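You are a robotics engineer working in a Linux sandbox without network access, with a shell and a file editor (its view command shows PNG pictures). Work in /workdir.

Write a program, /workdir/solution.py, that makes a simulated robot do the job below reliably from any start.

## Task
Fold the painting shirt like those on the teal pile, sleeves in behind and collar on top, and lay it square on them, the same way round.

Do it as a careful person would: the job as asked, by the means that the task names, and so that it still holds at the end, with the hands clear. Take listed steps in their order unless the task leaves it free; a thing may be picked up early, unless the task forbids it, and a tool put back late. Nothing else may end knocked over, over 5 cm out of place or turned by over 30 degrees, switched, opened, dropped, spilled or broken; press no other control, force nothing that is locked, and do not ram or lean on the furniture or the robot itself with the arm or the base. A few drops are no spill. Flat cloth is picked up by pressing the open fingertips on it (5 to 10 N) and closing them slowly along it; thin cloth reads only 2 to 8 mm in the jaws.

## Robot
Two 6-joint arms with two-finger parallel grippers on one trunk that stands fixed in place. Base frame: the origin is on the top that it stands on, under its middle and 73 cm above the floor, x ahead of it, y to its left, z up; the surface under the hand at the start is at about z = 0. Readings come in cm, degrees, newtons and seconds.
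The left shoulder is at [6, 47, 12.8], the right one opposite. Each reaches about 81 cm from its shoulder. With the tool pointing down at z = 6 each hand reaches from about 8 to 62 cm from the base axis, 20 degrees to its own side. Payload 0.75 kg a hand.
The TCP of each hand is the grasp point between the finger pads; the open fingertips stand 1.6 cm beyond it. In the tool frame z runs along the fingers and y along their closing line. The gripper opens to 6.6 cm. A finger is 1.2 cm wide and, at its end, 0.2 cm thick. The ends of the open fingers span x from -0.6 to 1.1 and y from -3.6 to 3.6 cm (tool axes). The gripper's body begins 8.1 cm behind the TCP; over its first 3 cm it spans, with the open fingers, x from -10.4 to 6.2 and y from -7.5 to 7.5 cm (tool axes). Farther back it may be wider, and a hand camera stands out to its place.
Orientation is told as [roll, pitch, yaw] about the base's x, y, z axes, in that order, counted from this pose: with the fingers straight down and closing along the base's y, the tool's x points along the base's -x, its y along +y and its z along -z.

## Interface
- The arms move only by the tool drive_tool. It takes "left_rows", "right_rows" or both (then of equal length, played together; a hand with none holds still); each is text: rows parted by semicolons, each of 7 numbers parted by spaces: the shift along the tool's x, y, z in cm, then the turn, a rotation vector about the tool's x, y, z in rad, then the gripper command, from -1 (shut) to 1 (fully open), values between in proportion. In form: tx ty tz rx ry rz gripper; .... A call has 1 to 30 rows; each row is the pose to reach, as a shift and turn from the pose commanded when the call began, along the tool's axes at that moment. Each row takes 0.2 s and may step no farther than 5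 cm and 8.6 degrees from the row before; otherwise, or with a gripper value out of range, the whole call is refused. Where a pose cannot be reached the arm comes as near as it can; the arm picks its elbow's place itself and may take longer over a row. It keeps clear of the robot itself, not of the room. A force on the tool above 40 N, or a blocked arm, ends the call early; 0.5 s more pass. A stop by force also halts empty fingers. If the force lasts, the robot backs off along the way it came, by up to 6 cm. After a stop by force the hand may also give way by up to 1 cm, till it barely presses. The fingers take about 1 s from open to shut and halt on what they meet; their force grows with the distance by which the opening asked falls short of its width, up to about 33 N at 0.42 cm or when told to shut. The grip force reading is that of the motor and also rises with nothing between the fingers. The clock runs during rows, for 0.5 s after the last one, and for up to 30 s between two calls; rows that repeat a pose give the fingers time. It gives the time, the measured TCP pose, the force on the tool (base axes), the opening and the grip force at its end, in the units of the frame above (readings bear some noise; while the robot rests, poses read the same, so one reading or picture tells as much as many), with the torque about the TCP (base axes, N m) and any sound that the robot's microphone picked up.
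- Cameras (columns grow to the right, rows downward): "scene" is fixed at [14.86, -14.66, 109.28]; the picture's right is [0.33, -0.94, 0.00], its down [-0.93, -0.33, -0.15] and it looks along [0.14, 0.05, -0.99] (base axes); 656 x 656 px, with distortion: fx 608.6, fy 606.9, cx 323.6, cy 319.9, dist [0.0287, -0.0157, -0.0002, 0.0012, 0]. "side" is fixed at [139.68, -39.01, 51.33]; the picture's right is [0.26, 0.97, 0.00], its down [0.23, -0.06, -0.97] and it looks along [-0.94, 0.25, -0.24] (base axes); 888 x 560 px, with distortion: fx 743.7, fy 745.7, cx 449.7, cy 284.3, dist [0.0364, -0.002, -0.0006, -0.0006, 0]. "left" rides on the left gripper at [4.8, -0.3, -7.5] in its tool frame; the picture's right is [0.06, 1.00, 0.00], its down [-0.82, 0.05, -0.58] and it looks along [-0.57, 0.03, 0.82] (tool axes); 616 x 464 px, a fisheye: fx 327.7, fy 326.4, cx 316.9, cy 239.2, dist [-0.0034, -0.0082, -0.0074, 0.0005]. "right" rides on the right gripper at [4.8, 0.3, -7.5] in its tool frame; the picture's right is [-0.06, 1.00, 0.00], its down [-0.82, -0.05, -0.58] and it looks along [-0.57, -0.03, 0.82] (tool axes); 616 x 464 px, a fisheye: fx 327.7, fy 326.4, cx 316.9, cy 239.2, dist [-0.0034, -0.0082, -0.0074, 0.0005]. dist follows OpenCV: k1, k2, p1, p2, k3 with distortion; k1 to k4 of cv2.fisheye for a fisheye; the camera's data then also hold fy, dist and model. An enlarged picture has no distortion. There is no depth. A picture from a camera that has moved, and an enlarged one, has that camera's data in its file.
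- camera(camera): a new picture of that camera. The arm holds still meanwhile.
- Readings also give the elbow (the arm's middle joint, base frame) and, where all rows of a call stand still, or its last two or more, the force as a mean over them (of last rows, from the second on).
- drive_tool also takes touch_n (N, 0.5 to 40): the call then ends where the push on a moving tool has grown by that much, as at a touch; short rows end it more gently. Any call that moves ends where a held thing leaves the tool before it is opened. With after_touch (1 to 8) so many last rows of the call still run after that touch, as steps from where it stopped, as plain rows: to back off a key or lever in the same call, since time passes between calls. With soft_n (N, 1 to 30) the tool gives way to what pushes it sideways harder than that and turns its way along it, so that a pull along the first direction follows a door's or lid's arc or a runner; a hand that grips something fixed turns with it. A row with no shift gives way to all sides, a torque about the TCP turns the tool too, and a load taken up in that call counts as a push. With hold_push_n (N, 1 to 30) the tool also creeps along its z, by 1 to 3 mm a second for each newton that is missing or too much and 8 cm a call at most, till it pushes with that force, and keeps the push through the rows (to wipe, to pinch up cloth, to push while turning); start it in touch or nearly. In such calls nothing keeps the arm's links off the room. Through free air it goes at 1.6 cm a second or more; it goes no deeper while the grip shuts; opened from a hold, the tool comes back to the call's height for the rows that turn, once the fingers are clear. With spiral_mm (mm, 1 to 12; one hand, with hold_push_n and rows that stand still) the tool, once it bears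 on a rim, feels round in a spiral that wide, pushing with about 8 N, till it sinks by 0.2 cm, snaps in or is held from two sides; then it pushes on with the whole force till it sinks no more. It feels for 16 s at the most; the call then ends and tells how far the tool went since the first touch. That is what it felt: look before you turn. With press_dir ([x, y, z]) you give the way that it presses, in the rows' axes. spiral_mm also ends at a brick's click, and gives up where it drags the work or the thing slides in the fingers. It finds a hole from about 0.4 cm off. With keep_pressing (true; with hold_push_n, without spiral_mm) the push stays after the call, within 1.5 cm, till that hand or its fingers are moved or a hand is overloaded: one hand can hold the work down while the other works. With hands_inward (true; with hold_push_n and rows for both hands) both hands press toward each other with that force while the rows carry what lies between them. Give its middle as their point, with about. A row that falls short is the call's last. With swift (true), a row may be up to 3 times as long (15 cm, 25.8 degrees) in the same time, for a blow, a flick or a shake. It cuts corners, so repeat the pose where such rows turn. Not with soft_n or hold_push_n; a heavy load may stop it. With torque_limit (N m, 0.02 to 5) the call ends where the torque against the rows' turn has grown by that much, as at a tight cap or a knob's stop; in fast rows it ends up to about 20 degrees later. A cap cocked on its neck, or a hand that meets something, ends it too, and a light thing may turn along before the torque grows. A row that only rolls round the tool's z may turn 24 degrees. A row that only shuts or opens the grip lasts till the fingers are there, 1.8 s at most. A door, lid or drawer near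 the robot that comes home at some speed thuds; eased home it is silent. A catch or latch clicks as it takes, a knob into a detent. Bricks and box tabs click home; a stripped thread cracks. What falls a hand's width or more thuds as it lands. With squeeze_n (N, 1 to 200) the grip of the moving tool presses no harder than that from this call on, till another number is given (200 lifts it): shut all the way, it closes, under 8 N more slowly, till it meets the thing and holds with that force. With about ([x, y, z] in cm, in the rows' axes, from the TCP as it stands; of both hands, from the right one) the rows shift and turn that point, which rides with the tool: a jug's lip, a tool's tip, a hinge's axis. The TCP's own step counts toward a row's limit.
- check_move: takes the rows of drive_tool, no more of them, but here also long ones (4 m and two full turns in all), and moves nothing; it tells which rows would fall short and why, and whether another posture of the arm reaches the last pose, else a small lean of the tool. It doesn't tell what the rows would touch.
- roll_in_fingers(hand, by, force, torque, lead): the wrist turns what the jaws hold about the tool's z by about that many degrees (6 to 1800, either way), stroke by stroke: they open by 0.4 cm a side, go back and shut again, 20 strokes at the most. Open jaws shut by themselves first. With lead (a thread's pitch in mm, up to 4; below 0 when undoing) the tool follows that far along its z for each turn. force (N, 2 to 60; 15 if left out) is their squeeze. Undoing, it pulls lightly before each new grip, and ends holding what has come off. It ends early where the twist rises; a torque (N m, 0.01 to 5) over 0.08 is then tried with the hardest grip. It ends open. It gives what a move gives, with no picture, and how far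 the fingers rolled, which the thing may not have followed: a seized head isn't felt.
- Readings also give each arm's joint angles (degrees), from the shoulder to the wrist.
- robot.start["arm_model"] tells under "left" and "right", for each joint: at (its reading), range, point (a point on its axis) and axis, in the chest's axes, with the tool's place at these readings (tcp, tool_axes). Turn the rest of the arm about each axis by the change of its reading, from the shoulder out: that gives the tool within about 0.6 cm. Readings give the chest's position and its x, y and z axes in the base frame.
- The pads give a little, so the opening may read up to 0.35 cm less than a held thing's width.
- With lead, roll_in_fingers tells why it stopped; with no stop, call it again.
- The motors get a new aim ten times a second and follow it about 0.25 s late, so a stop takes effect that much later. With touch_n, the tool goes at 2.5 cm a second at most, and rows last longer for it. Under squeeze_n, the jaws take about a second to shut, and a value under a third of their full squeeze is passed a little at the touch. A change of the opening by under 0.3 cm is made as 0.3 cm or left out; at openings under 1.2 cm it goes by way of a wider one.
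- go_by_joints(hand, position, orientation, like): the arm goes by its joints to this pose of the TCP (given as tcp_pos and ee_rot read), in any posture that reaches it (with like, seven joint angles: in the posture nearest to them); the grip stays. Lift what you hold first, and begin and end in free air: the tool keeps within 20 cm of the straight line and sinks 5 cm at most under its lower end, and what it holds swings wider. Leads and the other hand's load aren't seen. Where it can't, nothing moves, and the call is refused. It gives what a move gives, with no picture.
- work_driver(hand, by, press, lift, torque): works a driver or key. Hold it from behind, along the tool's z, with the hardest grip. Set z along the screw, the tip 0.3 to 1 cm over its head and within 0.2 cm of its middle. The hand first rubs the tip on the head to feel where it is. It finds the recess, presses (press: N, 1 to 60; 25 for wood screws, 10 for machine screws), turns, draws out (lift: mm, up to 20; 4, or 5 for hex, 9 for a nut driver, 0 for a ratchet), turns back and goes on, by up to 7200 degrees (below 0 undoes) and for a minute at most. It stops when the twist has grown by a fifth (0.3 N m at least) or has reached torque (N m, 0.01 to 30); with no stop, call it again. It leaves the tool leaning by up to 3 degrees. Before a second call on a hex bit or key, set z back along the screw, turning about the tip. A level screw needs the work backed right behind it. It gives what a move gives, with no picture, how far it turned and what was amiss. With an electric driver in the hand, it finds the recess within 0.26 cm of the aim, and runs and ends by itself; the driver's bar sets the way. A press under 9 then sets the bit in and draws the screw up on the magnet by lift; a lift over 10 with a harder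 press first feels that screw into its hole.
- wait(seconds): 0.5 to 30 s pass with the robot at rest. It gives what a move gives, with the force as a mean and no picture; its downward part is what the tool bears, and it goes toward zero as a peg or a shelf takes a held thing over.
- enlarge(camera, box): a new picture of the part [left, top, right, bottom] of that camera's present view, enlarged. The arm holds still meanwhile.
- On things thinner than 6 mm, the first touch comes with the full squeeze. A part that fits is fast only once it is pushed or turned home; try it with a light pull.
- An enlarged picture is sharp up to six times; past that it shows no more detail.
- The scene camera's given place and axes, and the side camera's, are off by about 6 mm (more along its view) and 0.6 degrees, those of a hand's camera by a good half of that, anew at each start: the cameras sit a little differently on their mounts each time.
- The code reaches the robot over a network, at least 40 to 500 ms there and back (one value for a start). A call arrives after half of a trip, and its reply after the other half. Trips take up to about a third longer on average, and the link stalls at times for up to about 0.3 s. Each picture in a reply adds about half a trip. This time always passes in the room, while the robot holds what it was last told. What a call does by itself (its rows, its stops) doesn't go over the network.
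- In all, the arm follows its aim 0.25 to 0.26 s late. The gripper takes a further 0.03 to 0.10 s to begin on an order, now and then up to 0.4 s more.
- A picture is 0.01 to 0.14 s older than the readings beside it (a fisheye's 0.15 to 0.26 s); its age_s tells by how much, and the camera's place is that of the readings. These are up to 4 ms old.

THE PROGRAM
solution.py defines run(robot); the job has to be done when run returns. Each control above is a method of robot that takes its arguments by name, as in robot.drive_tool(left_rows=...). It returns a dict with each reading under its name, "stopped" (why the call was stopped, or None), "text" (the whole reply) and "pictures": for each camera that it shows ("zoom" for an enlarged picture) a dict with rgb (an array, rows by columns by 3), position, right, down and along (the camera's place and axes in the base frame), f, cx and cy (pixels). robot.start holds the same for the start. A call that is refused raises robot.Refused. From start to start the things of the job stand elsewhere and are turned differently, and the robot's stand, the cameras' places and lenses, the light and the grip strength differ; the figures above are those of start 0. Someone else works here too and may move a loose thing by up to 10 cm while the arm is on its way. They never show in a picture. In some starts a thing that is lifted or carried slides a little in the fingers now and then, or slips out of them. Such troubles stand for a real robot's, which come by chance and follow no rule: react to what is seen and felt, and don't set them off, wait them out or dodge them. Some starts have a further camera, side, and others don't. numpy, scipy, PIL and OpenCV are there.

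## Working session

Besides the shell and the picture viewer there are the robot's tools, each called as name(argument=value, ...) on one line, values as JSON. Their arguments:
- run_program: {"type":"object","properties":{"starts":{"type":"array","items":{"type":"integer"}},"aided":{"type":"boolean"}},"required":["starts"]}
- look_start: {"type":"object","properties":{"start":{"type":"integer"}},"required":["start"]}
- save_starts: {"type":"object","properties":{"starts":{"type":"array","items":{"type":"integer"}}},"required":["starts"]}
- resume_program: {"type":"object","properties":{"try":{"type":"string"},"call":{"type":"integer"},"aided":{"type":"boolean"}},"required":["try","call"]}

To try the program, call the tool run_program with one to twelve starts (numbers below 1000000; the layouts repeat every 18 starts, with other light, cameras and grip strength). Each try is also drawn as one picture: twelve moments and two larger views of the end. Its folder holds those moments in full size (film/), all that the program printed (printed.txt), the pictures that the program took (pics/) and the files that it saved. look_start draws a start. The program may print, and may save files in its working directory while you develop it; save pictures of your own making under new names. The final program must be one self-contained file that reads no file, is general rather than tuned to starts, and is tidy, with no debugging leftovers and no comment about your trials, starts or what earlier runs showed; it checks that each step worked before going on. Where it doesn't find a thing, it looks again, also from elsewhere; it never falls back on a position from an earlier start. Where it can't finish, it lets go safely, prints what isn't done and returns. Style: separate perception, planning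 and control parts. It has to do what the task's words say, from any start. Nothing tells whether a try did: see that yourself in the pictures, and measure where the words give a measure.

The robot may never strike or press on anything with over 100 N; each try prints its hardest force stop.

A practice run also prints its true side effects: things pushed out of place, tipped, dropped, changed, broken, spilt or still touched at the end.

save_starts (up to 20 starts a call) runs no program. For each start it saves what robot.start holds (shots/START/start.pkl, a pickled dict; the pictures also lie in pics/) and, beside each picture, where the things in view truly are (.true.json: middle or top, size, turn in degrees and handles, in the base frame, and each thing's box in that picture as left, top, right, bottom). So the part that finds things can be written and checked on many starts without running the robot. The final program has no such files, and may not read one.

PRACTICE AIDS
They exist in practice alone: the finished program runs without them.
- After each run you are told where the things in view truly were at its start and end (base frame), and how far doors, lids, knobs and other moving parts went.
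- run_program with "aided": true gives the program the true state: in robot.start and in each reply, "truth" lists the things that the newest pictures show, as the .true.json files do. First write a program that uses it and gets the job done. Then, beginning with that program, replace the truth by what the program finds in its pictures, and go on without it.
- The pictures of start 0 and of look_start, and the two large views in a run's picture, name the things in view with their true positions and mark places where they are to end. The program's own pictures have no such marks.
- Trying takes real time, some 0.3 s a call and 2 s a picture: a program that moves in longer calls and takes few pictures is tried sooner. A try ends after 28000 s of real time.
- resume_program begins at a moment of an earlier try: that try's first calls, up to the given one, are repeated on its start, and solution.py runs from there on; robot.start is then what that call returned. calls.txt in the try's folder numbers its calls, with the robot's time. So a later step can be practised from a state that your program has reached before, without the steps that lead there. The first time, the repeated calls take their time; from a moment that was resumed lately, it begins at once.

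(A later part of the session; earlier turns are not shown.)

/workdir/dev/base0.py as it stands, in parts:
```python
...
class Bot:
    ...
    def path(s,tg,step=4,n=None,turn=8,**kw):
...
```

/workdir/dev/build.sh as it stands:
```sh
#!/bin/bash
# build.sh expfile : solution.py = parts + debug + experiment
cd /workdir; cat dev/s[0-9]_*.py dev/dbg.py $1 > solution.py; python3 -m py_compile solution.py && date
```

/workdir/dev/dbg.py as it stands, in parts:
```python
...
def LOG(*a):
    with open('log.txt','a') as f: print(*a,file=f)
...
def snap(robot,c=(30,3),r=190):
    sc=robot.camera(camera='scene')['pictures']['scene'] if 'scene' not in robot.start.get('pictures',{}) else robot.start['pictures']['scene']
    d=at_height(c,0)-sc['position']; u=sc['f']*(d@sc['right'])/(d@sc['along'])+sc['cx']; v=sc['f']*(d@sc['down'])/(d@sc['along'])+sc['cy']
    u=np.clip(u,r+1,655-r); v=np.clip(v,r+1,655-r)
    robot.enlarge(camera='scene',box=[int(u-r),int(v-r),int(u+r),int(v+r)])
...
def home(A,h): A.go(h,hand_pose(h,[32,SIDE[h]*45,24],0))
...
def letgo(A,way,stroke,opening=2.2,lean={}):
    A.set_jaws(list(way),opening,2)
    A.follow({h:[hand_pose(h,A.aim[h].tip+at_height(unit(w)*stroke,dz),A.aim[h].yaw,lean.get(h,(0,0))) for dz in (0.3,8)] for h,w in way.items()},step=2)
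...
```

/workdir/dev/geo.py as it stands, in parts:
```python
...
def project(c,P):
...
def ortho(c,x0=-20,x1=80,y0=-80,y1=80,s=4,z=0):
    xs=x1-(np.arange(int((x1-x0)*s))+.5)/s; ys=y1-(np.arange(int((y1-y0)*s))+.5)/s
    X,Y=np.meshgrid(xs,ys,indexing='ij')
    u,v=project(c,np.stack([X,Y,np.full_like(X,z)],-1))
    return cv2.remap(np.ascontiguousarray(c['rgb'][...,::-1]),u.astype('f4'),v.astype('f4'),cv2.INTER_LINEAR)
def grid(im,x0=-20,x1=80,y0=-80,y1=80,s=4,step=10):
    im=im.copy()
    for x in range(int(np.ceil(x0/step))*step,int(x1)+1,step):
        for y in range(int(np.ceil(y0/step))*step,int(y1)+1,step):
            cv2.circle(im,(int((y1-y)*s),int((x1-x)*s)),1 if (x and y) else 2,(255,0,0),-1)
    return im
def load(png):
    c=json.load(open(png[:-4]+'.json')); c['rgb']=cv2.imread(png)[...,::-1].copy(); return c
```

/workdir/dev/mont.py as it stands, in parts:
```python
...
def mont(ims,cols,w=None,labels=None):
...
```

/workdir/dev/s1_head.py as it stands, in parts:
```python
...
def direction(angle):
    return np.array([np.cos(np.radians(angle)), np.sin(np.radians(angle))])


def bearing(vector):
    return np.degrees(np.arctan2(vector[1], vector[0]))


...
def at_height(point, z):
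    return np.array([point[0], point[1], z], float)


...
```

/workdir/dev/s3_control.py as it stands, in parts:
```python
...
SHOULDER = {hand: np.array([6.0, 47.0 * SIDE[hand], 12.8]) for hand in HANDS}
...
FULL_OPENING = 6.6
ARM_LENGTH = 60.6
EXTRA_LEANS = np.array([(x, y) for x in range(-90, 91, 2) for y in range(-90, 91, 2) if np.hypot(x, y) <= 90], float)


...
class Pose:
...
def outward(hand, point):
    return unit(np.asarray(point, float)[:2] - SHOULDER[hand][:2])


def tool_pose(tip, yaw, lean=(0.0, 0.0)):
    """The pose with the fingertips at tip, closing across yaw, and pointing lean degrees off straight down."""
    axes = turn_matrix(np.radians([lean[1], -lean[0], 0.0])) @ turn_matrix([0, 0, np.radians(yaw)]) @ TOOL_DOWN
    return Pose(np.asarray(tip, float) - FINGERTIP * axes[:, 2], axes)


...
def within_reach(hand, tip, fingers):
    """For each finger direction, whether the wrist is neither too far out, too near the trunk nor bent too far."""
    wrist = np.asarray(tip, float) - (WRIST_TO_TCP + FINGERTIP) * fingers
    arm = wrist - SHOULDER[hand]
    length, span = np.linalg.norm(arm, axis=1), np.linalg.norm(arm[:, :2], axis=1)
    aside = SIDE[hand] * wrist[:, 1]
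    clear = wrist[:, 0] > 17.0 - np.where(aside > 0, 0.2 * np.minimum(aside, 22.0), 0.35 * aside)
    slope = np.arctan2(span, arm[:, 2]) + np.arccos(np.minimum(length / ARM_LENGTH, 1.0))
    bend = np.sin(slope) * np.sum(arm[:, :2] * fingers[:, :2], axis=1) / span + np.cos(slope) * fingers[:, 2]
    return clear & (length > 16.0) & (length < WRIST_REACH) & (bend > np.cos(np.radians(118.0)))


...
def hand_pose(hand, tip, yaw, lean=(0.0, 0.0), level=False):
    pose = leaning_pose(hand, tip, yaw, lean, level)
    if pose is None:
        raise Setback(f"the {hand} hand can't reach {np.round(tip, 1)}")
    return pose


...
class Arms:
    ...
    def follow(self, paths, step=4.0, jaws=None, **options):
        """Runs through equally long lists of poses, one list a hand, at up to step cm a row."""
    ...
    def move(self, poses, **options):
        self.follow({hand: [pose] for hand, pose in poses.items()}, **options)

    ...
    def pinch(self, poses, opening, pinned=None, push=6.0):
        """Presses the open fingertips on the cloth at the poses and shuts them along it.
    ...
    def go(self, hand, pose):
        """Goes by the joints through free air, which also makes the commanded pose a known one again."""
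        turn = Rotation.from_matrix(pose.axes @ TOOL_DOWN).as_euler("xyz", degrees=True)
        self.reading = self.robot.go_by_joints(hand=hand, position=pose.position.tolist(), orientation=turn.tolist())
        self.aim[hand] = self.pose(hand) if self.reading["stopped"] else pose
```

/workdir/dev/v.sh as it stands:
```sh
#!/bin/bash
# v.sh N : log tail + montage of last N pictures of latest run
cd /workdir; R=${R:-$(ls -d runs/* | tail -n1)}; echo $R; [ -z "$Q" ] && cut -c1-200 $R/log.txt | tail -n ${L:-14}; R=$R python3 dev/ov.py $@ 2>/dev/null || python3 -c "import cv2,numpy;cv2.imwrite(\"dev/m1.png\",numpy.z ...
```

View /workdir/dev/m1.png

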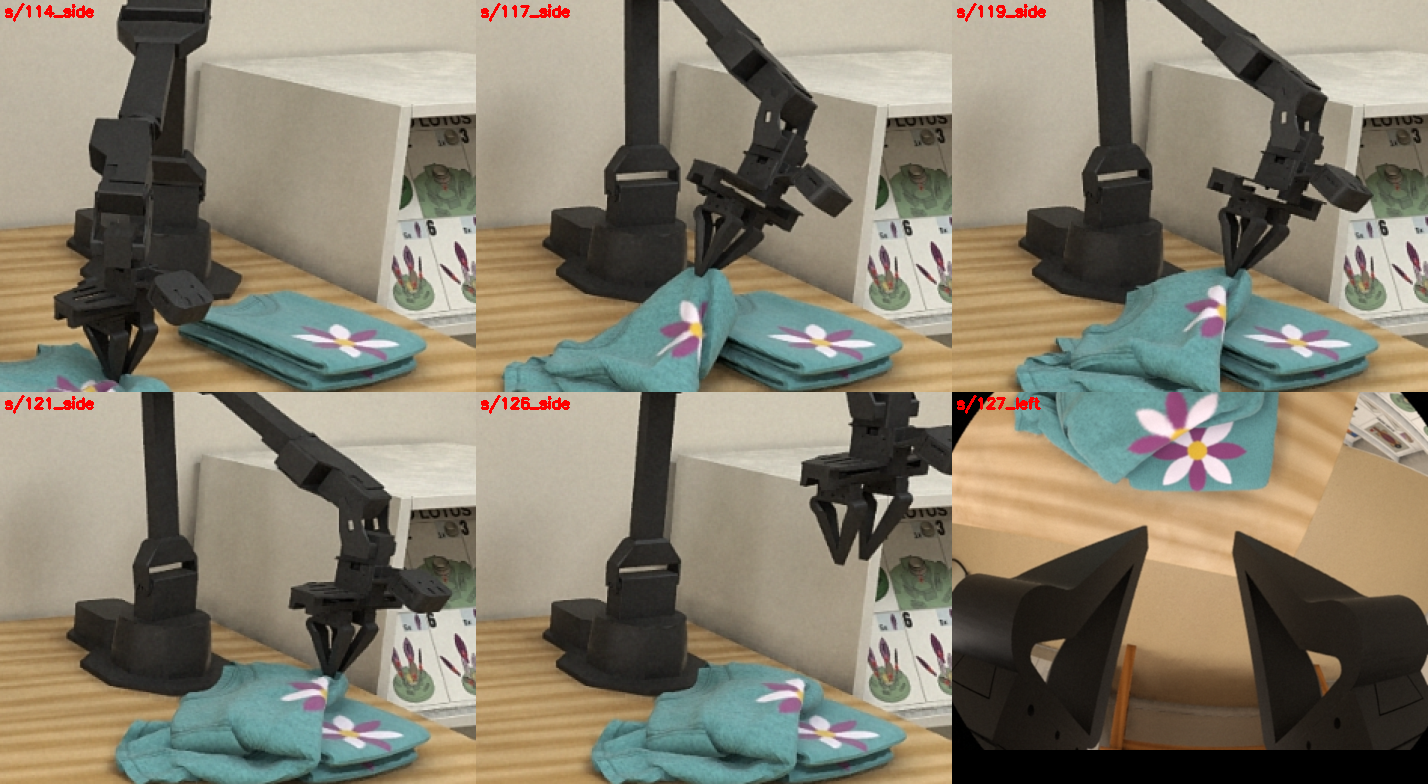

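```bash
cd /workdir
python3 - <<'E'
import json,glob,numpy as np
for s in range(18):
    T={}
    for f in glob.glob(f'shots/{s}/pics/*.true.json'):
        for t in json.load(open(f))['things']: T[(t['name'],t['centre'][2])]=t
    P=[t for k,t in sorted(T.items()) if 'folded' in k[0]]; H=[t for k,t in T.items() if 'painting' in k[0]]
    print(s,[(p['centre'][:2],p['yaw']-90,p['size'][:2]) for p in P],[h['centre'][:2] for h in H],[k[0] for k in T if 'teal' not in k[0]], len(glob.glob(f'shots/{s}/pics/*side.png')))
E
```

```text
0 [([33.0, 46.5], 11.0, [18.9, 22.9]), ([34.0, 47.7], 14.0, [18.9, 22.9])] [[31.2, 23.9]] [] 1
1 [([29.8, 48.5], -11.0, [18.9, 22.9]), ([30.8, 48.1], -8.0, [18.9, 22.9])] [[30.0, 26.1]] [] 1
2 [([30.0, 43.3], -15.0, [18.9, 22.9]), ([31.0, 43.1], -12.0, [18.9, 22.9])] [[16.0, 6.2]] [] 1
3 [([38.3, 35.2], -9.0, [18.9, 22.9]), ([39.3, 34.9], -6.0, [18.9, 22.9])] [[25.5, 18.0]] [] 1
4 [([30.0, 38.3], -5.0, [18.9, 22.9]), ([31.0, 38.4], -2.0, [18.9, 22.9])] [[21.5, 17.4]] [] 1
5 [([27.5, 35.0], -13.0, [18.9, 22.9]), ([28.5, 34.7], -10.0, [18.9, 22.9])] [[32.0, 9.0]] [] 1
6 [([39.9, 51.0], 6.0, [18.9, 22.9]), ([41.0, 52.1], 9.0, [18.9, 22.9])] [[27.3, 27.1]] [] 1
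7 [([31.5, 36.2], -11.0, [18.9, 22.9]), ([32.5, 35.8], -8.0, [18.9, 22.9])] [[34.7, 10.2]] [] 1
8 [([37.1, 40.1], 1.0, [18.9, 22.9]), ([38.3, 40.7], 4.0, [18.9, 22.9])] [[22.6, 19.9]] [] 1
9 [([38.0, 50.5], -27.0, [18.9, 22.9]), ([38.9, 50.9], -24.0, [18.9, 22.9])] [[27.6, 25.2]] [] 1
10 [([31.5, 45.6], -1.0, [18.9, 22.9]), ([32.5, 46.0], 2.0, [18.9, 22.9])] [[19.6, 10.9]] [] 1
11 [([31.2, 38.5], 17.0, [18.9, 22.9]), ([32.1, 39.4], 20.0, [18.9, 22.9])] [[23.2, 17.7]] [] 1
12 [([32.7, 42.5], -27.0, [18.9, 22.9]), ([33.6, 43.0], -25.0, [18.9, 22.9])] [[28.2, 23.0]] [] 1
13 [([29.4, 40.5], -11.0, [18.9, 22.9]), ([30.4, 40.1], -8.0, [18.9, 22.9])] [[21.2, 13.4]] [] 1
14 [([33.8, 37.8], 11.0, [18.9, 22.9]), ([34.8, 39.1], 14.0, [18.9, 22.9])] [[30.6, 12.6]] [] 1
15 [([33.3, 37.8], -25.0, [18.9, 22.9]), ([34.2, 38.3], -22.0, [18.9, 22.9])] [[32.7, 15.9]] [] 1
16 [([30.0, 40.1], 1.0, [18.9, 22.9]), ([31.2, 40.7], 4.0, [18.9, 22.9])] [[16.4, 21.5]] [] 1
17 [([34.6, 45.3], -4.0, [18.9, 22.9]), ([35.6, 45.5], -1.0, [18.9, 22.9])] [[24.3, 17.4]] [] 1
```

```bash
cd /workdir
cat >> dev/dbg.py <<'E'
def rot(a): return np.array([direction(a),direction(a+90)]).T
def piles(robot): return [(t['centre'][:2],round(t['yaw']-90)) for t in robot.truth if 'folded' in t['name']]
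def push(A,P0,P1,face,off,lean=12,yawoff=0,z=1.2):
    # face: direction of the push in body frame (deg); off: contact offset to the left of the push direction
    h='left'; p0=np.array(P0[:2]); p1=np.array(P1[:2]); da=P1[2]-P0[2]
    cor=np.linalg.solve(np.eye(2)-rot(da),p1-rot(da)@p0); LOG('R',np.linalg.norm(cor-p0),'dir',bearing(p1-p0)-P0[2]-da/2)
    half=11.45 if face%180==0 else 9.45
    def at(t,back=0,dz=0):
        c=cor+rot(da*t)@(p0-cor); a=P0[2]+da*t+face
        return hand_pose(h,at_height(c-direction(a)*(half+0.8+back)+direction(a+90)*off,z+dz),a+yawoff,direction(a)*lean)
    A.go(h,at(0,3.5,12)); A.move({h:at(0,3.5,0)},jaws=6.6)
    A.follow({h:[at(t) for t in np.linspace(0,1,9)]},step=1.5)
    A.follow({h:[at(1,3),at(1,3.5,12)]})
E
cat > dev/exp.py <<'E'
def experiment(robot,A):
    h='left'
    P0=(33.3,46.8,12); P1=(43.5,35.5,72)
    push(A,P0,P1,-90,-6.5)
    A.go(h,hand_pose(h,[28,12,16],90))
    robot.camera(camera='side'); LOG(piles(robot))
    (c,a)=piles(robot)[0]; ax=direction(a); C=np.array(c)
    out=np.array([-1.,0]); g=np.array([30.2,1.2])-2.6*out; c=g+out*2.5
    A.pinch({h:hand_pose(h,at_height(c,0),90,level=True)},5,{h:-out})
    L=15; rho=5; q=g+[L,0]
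    # turn centre on both offset lines
    n=direction(a-90); cy=q[1]+rho; cx=(C@n+rho-cy*n[1])/n[0]; cen=np.array([cx,cy]); LOG('centre',cen)
    P=[hand_pose(h,at_height(g,1.8),90)]
    for b in np.linspace(180,a,12):
        q=cen+rho*direction(b+90); P.append(hand_pose(h,at_height(q+L*direction(b),1.8),b-90))
    LOG('left before pile',(C-q)@ax-L)
    A.follow({h:P},step=2.5)
    A.follow({h:[hand_pose(h,at_height(C+ax*d,z),a-90,-ax*l) for d,z,l in ((-16,7,20),(-12,10.5,30))]},step=2.5); robot.camera(camera='side')
    A.follow({h:[hand_pose(h,at_height(C+ax*d,z),a-90,-ax*l) for d,z,l in ((-7,10.5,30),(-2,8.5,20),(3,7,10),(8.6,6.2,5))]},step=2.5)
    letgo(A,{h:ax},1.0,opening=3.5)
    A.go(h,hand_pose(h,[20,62,30],20)); robot.camera(camera='side');  snap(robot,C,120); LOG(piles(robot))
    (c,a)=piles(robot)[-1]
    push(A,(*c,a),P0,90,6.5,lean=20,yawoff=-180)
    A.go(h,hand_pose(h,[42,49,28],12)); robot.camera(camera='side');  robot.camera(camera='left'); LOG(piles(robot)); robot.wait(seconds=0.5)
E
dev/build.sh dev/exp.py
```

```text
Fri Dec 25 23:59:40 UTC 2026
```

resume_program(try="031_start0", call=58, aided=true)

```text
start 0: the program ran to its end; ended at 143 s after 3 calls; force stops 0; side effects: smock pile is still touched; picture: runs/037_start0/film.png
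truly, at the start (base frame, cm): teal painting shirt middle [31.2, 23.9, 3.2], its own corners (two of the hem, then the upper outer ends) [[23.6, 21.7, 0.1], [30.5, 24.1, 0.1], [38.2, 15.3, 0.1], [24.2, 30.2, 0.1]], the middle of its top edge [39.9, 23.5, 0.5], 20% lying open; folded teal shirt middle [34.0, 47.7, 3.1], turned 104.0 degrees; folded teal shirt middle [33.0, 46.5, 1.0], turned 101.0 degrees
truly, at the end (base frame, cm): teal painting shirt middle [38.5, 1.4, 1.7], its own corners (two of the hem, then the upper outer ends) [[49.5, 7.7, 1.2], [47.3, -5.1, 0.3], [39.9, 0.8, 2.0], [35.2, -1.4, 0.8]], the middle of its top edge [49.2, 1.5, 0.8], 26% lying open; folded teal shirt middle [34.1, 44.3, 1.0], turned 115.0 degrees; folded teal shirt middle [35.2, 44.1, 3.1], turned 119.0 degrees
EXC Setback("left hand out of reach, approached as far as the arm can: row 9 (row 9: the arm would meet the robot's body; short by 0.4 cm and 1.0 degrees)")
```

```bash
cd /workdir; S='np.s_[190:450,572:888]' B='(16,62,8,64,8.5)' L=42 dev/v.sh 6
```

```text
runs/037_start0
R 15.22268044727998 dir -89.9288581996931
  drive t140.7 r3 n3  l tip[24.0,59.0,1.4] err[-0.1,0.1,0.2] F[0.0,0.0,4.0] o6.60 
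  drive t143.3 r5 n27  l tip[23.9,49.7,0.8] err[-7.6,17.5,-0.4] F[5.0,5.0,-2.0] o6.60 left hand out of reach, approached as far as the arm can: row 9 (row 9: the arm would meet the robot's body; short
Traceback (most recent call last):
  File "solution.py", line 278, in run
    try: experiment(robot,Arms(robot))
         ~~~~~~~~~~^^^^^^^^^^^^^^^^^^^
  File "solution.py", line 339, in experiment
    push(A,P0,P1,-90,-6.5)
    ~~~~^^^^^^^^^^^^^^^^^^
  File "solution.py", line 334, in push
    A.follow({h:[at(t) for t in np.linspace(0,1,9)]},step=1.5)
    ~~~~~~~~^^^^^^^^^^^^^^^^^^^^^^^^^^^^^^^^^^^^^^^^^^^^^^^^^^
  File "solution.py", line 199, in follow
    raise Setback(trouble)
<run_path>.Setback: left hand out of reach, approached as far as the arm can: row 9 (row 9: the arm would meet the robot's body; short by 0.4 cm and 1.0 degrees)

00:00
```

View /workdir/dev/m1.png

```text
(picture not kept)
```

```bash
cd /workdir
cat > dev/exp.py <<'E'
def experiment(robot,A):
    h='left'; out=np.array([-1.,0]); g=np.array([30.2,1.2])-2.6*out; c=g+out*2.5
    A.go(h,hand_pose(h,[28,12,16],90))
    A.pinch({h:hand_pose(h,at_height(c,0),90,level=True)},5,{h:-out})
    L=11; P=[hand_pose(h,at_height(g,1.5),90)]
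    for t in np.linspace(0,1,19):
        b=180-180*t; q=np.array([26,1.2+13*t]); P.append(hand_pose(h,at_height(q+L*direction(b),1.5),b-90))
    A.follow({h:P},step=2.5); snap(robot)
    A.follow({h:[hand_pose(h,[23,14.2,1.3],-90)]},step=2); snap(robot)
    letgo(A,{h:(1,0)},1.0,opening=3.5)
    home(A,h); snap(robot); robot.camera(camera='side'); robot.wait(seconds=0.5)
E
dev/build.sh dev/exp.py
```

```text
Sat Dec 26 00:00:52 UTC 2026
```

resume_program(try="031_start0", call=58, aided=true)

```text
start 0: the program ran to its end; ended at 170 s after 19 calls; force stops 0; side effects: none; picture: runs/038_start0/film.png
truly, at the start (base frame, cm): teal painting shirt middle [31.2, 23.9, 3.2], its own corners (two of the hem, then the upper outer ends) [[23.6, 21.7, 0.1], [30.5, 24.1, 0.1], [38.2, 15.3, 0.1], [24.2, 30.2, 0.1]], the middle of its top edge [39.9, 23.5, 0.5], 20% lying open; folded teal shirt middle [34.0, 47.7, 3.1], turned 104.0 degrees; folded teal shirt middle [33.0, 46.5, 1.0], turned 101.0 degrees
truly, at the end (base frame, cm): teal painting shirt middle [17.1, 13.3, 1.6], its own corners (two of the hem, then the upper outer ends) [[9.1, 3.5, 1.2], [7.0, 16.6, 0.2], [15.3, 13.6, 1.8], [18.7, 17.1, 0.5]], the middle of its top edge [7.4, 9.7, 1.1], 25% lying open; folded teal shirt middle [34.0, 47.7, 3.1], turned 104.0 degrees; folded teal shirt middle [33.0, 46.5, 1.0], turned 101.0 degrees
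```

```bash
cd /workdir; L=12 B='(0,50,-20,40,8)' dev/v.sh 4
```

```text
runs/038_start0
  drive t153.3 r61 n30  l tip[28.4,19.6,1.5] err[-0.4,0.2,-0.1] F[-5.0,5.0,1.0] o0.36 
  drive t157.1 r78 n15  l tip[37.0,14.7,1.4] err[-0.0,0.5,-0.1] F[-6.0,7.0,1.0] o0.36 
  pic 8 scene [[24.0,3.0,1.2],[20.7,15.9,0.8],[29.7,13.5,1.7],[32.8,17.3,0.5]] [22.0,9.1,1.2] 0.24 4.5
  pic 9 scene [[24.0,3.0,1.2],[20.7,15.9,0.8],[29.7,13.5,1.7],[32.8,17.3,0.5]] [22.0,9.1,1.2] 0.24 4.5
  drive t160.4 r94 n8  l tip[23.4,14.4,1.1] err[0.4,0.2,-0.2] F[6.0,-6.0,6.0] o0.36 
  pic 11 scene [[10.4,3.7,1.2],[8.4,16.8,0.2],[16.8,13.7,1.8],[20.2,17.1,0.5]] [8.8,9.9,1.0] 0.24 4.5
  pic 12 scene [[10.4,3.7,1.2],[8.4,16.8,0.2],[16.8,13.7,1.8],[20.2,17.1,0.5]] [8.8,9.9,1.0] 0.24 4.5
  drive t162.9 r106 n2  l tip[23.2,14.4,1.1] err[0.2,0.2,-0.2] F[3.0,-1.0,4.0] o3.50 
  drive t164.8 r112 n5  l tip[23.8,14.6,7.9] err[-0.2,0.4,-1.4] F[0.0,-2.0,-5.0] o3.52 
  pic 16 scene [[9.1,3.5,1.2],[7.0,16.6,0.2],[15.3,13.6,1.8],[18.7,17.1,0.5]] [7.4,9.7,1.1] 0.25 4.4
  pic 17 scene [[9.1,3.5,1.2],[7.0,16.6,0.2],[15.3,13.6,1.8],[18.7,17.1,0.5]] [7.4,9.7,1.1] 0.25 4.4
  pic 18 side [[9.1,3.5,1.2],[7.0,16.6,0.2],[15.3,13.6,1.8],[18.7,17.1,0.5]] [7.4,9.7,1.1] 0.25 4.4
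00:03
```

View /workdir/dev/m1.png

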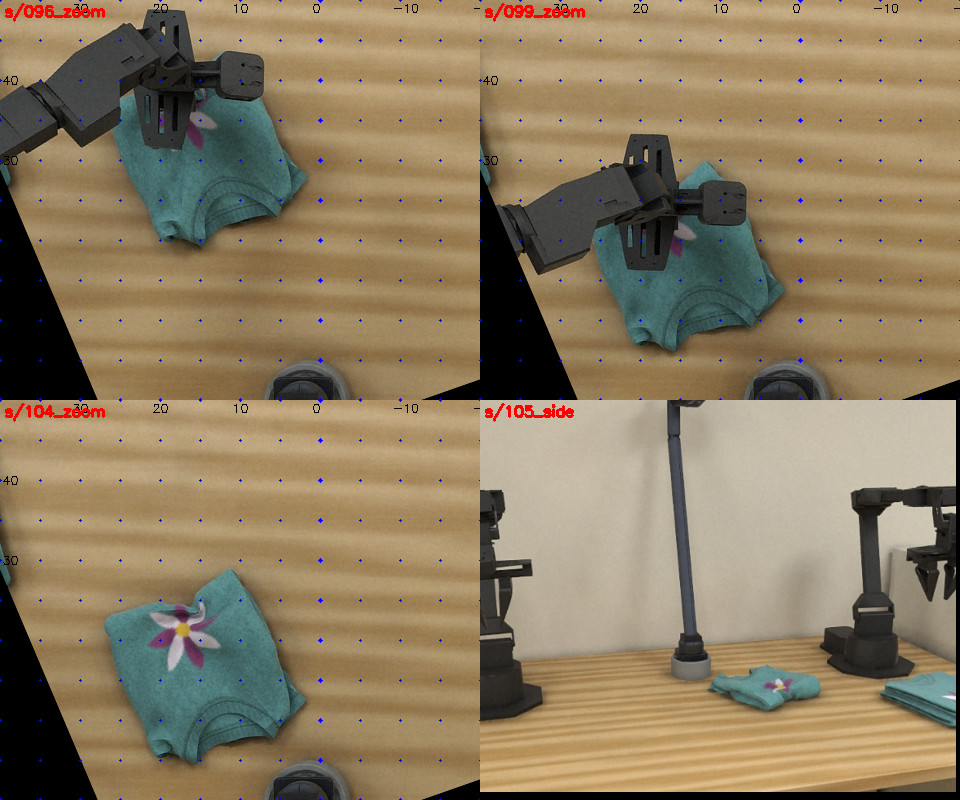

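```bash
cd /workdir
cat > dev/exp.py <<'E'
def experiment(robot,A):
    h='left'; A.go(h,hand_pose(h,[40,40,10],0))
    def ok(p):
        s=A.aim[h]; via=Pose(np.array([*(SHOULDER[h][:2]+32*outward(h,p.position)),p.position[2]]),p.axes)
        rows='; '.join(' '.join('%.4f'%v for v in (*s.axes.T@(q.position-s.position),*Rotation.from_matrix(s.axes.T@q.axes).as_rotvec(),1)) for q in (via,p))
        t=robot.check_move(left_rows=rows)['text']; return t
    LOG(ok(tool_pose([35,40,1.2],0))); LOG(ok(tool_pose([18,47,1.2],0)))
    import re
    for b in (-60,0):
      for yr in (-135,-90,-45,0,45,90,135):
        for l in (0,15):
            p=tool_pose([*(SHOULDER[h][:2]+10*direction(b)),1.2],b+yr,direction(b)*l)
            t=ok(p); m=re.search(r'row 2[^\n]*',t); LOG(b,yr,l,m.group(0)[:110] if m else t[:80])
E
dev/build.sh dev/exp.py
```

```text
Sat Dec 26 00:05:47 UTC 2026
```

run_program(starts=[6], aided=true)

```text
start 6: the program ran to its end; ended at 9 s after 31 calls; force stops 0; side effects: none; picture: runs/039_start6/film.png
truly, at the start (base frame, cm): teal painting shirt middle [27.3, 27.1, 3.2], its own corners (two of the hem, then the upper outer ends) [[19.9, 29.9, 0.1], [26.9, 27.7, 0.1], [27.9, 16.1, 0.1], [25.4, 36.4, 0.1]], the middle of its top edge [34.1, 21.7, 0.5], 20% lying open; folded teal shirt middle [41.0, 52.1, 3.1], turned 99.0 degrees; folded teal shirt middle [39.9, 51.0, 1.0], turned 96.0 degrees
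truly, at the end (base frame, cm): teal painting shirt middle [27.3, 27.1, 3.2], its own corners (two of the hem, then the upper outer ends) [[19.9, 29.9, 0.1], [26.9, 27.7, 0.1], [27.9, 16.1, 0.1], [25.4, 36.4, 0.1]], the middle of its top edge [34.1, 21.7, 0.5], 20% lying open; folded teal shirt middle [41.0, 52.1, 3.1], turned 99.0 degrees; folded teal shirt middle [39.9, 51.0, 1.0], turned 96.0 degrees
```

```bash
cd /workdir; cat $(ls -d runs/* | tail -n1)/log.txt | cut -c1-400
```

```text
every row is in reach
left hand would fall short: row 2 (row 2: the arm would meet the robot's body; short by 1.7 cm and 0.0 degrees; no clear posture reaches the last pose from here)
-60 -135 0 left hand would fall short: row 1, 2 (row 1: joint 6 at its end (1 is at the sho
-60 -135 15 left hand would fall short: row 1, 2 (row 1: joint 6 at its end (1 is at the sho
-60 -90 0 row 2 (row 2: the arm would meet the robot's body; short by 7.6 cm and 0.0 degrees; no clear posture reaches t
-60 -90 15 row 2 (row 2: the arm would meet the robot's body; short by 11.1 cm and 0.0 degrees; no clear posture reaches 
-60 -45 0 row 2 (row 2: the arm would meet the robot's body; short by 5.8 cm and 0.0 degrees; no clear posture reaches t
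-60 -45 15 row 2 (row 2: the arm would meet the robot's body; short by 7.8 cm and 0.0 degrees; no clear posture reaches t
-60 0 0 row 2 (row 2: the arm would meet the robot's body; short by 3.9 cm and 0.0 degrees; no clear posture reaches t
-60 0 15 row 2 (row 2: the arm would meet the robot's body; short by 8.9 cm and 0.0 degrees; no clear posture reaches t
-60 45 0 row 2 (row 2: the arm would meet the robot's body; short by 7.5 cm and 0.0 degrees; no clear posture reaches t
-60 45 15 row 2 (row 2: the arm would meet the robot's body; short by 9.5 cm and 0.0 degrees; no clear posture reaches t
-60 90 0 row 2 (row 2: the arm would meet the robot's body; short by 7.4 cm and 0.0 degrees; no clear posture reaches t
-60 90 15 row 2 (row 2: the arm would meet the robot's body; short by 10.9 cm and 0.0 degrees; no clear posture reaches 
-60 135 0 row 2 (row 2: the arm would meet the robot's body; short by 6.2 cm and 0.0 degrees; no clear posture reaches t
-60 135 15 row 2 (row 2: the arm would meet the robot's body; short by 8.6 cm and 0.0 degrees; no clear posture reaches t
0 -135 0 row 2 (row 2: the arm would meet the robot's body; short by 7.3 cm and 0.0 degrees; no clear posture reaches t
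0 -135 15 row 2 (row 2: the arm would meet the robot's body; short by 9.5 cm and 0.0 degrees; no clear posture reaches t
0 -90 0 row 2 (row 2: the arm would meet the robot's body; short by 7.2 cm and 0.0 degrees; no clear posture reaches t
0 -90 15 row 2 (row 2: the arm would meet the robot's body; short by 10.9 cm and 0.0 degrees; no clear posture reaches 
0 -45 0 row 2 (row 2: the arm would meet the robot's body; short by 7.2 cm and 0.0 degrees; no clear posture reaches t
0 -45 15 row 2 (row 2: the arm would meet the robot's body; short by 9.4 cm and 0.0 degrees; no clear posture reaches t
0 0 0 row 2 (row 2: the arm would meet the robot's body; short by 3.8 cm and 0.0 degrees; no clear posture reaches t
0 0 15 row 2 (row 2: the arm would meet the robot's body; short by 8.9 cm and 0.0 degrees; no clear posture reaches t
0 45 0 row 2 (row 2: the arm would meet the robot's body; short by 7.3 cm and 0.0 degrees; no clear posture reaches t
0 45 15 row 2 (row 2: the arm would meet the robot's body; short by 9.7 cm and 0.0 degrees; no clear posture reaches t
0 90 0 row 2 (row 2: the arm would meet the robot's body; short by 7.2 cm and 0.0 degrees; no clear posture reaches t
0 90 15 row 2 (row 2: the arm would meet the robot's body; short by 11.0 cm and 0.0 degrees; no clear posture reaches 
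0 135 0 row 2 (row 2: the arm would meet the robot's body; short by 7.1 cm and 0.0 degrees; no clear posture reaches t
0 135 15 row 2 (row 2: the arm would meet the robot's body; short by 9.5 cm and 0.0 degrees; no clear posture reaches t
```

```bash
cd /workdir
python3 - <<'E'
import re
p='dev/s3_control.py'; s=open(p).read()
s=s.replace("""    return clear & (length > 16.0) &""","""    body = np.asarray(tip, float) - 11.0 * fingers - SHOULDER[hand]
    clear &= np.linalg.norm(body[:, :2], axis=1) > COLUMN_CLEARANCE
    return clear & (length > 16.0) &""")
s=s.replace("ARM_LENGTH = 60.6\n","ARM_LENGTH = 60.6\nCOLUMN_CLEARANCE = 19.0\n")
s=s.replace("whether the wrist is neither too far out, too near the trunk nor bent too far","whether the wrist is neither too far out, too near the robot nor bent too far")
open(p,'w').write(s)
E
python3 - <<'E'
import sys; sys.path.insert(0,'/workdir/dev')
from geo import *; from mont import mont
ims=[]
for s in range(18):
    c=load(f'/workdir/shots/{s}/pics/000_scene.png'); ims.append(grid(ortho(c,-10,70,-45,85,2.4),-10,70,-45,85,2.4,10))
cv2.imwrite('/workdir/dev/m1.png',mont(ims,4,None,list(range(18))))
E
```

```text
(no output)
```

View /workdir/dev/m1.png

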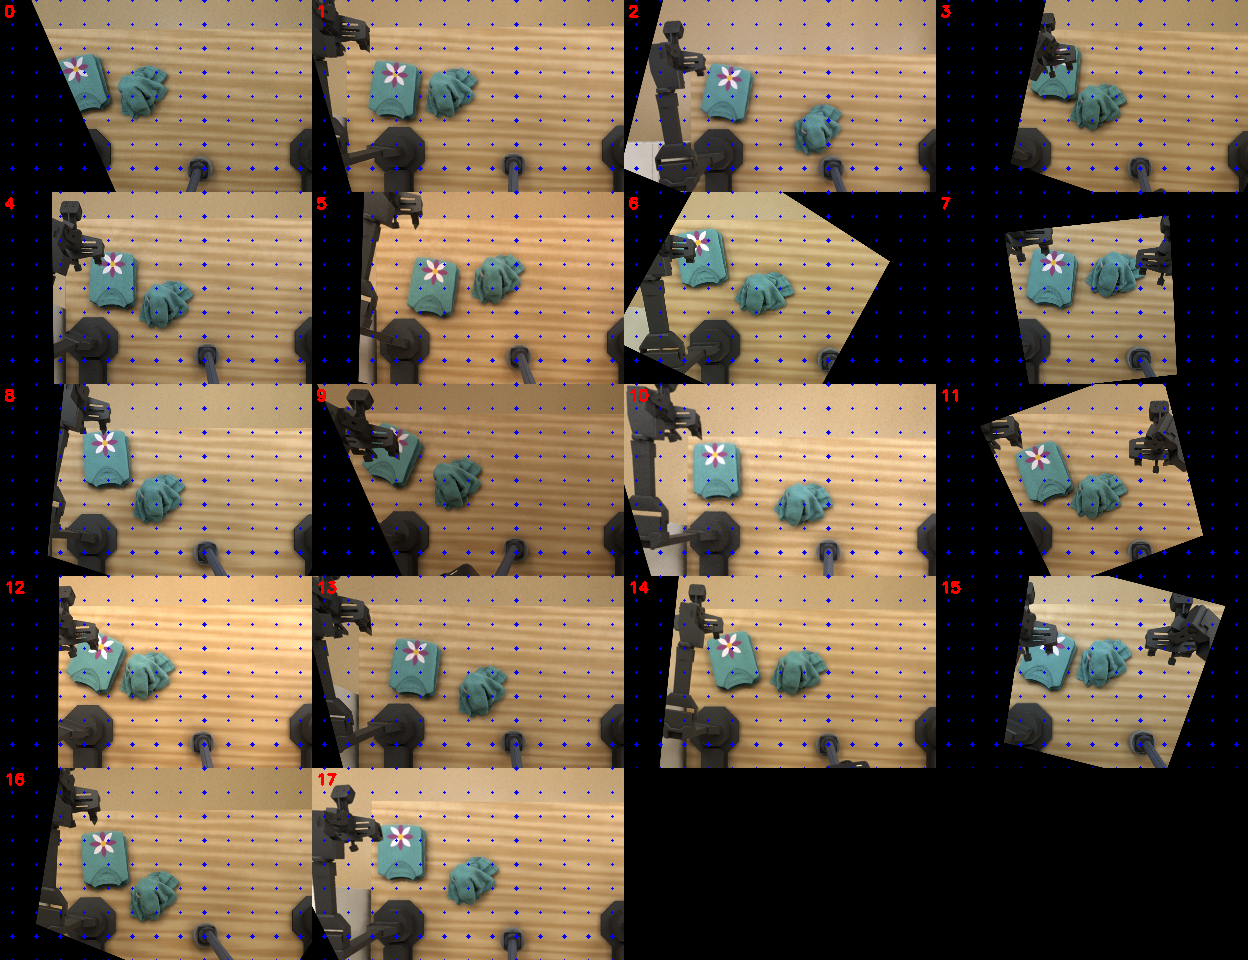

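```bash
cd /workdir; python3 - <<'E'
import sys; sys.path.insert(0,'/workdir/dev')
from geo import *; from mont import mont
ims=[];L=[0,1,2,6,8,9,10,13,17]
for s in L:
    c=load(f'/workdir/shots/{s}/pics/000_side.png'); im=c['rgb'][...,::-1].copy()
    for x in (10,20,30,40,50):
        for y in (60,70,80):
            u,v=project(c,np.array([x,y,0.])); cv2.circle(im,(int(u),int(v)),3,(0,0,255) if y==70 else (255,0,0),-1)
    ims.append(im)
cv2.imwrite('/workdir/dev/m1.png',mont(ims,3,480,L))
E
```

```text
(no output)
```

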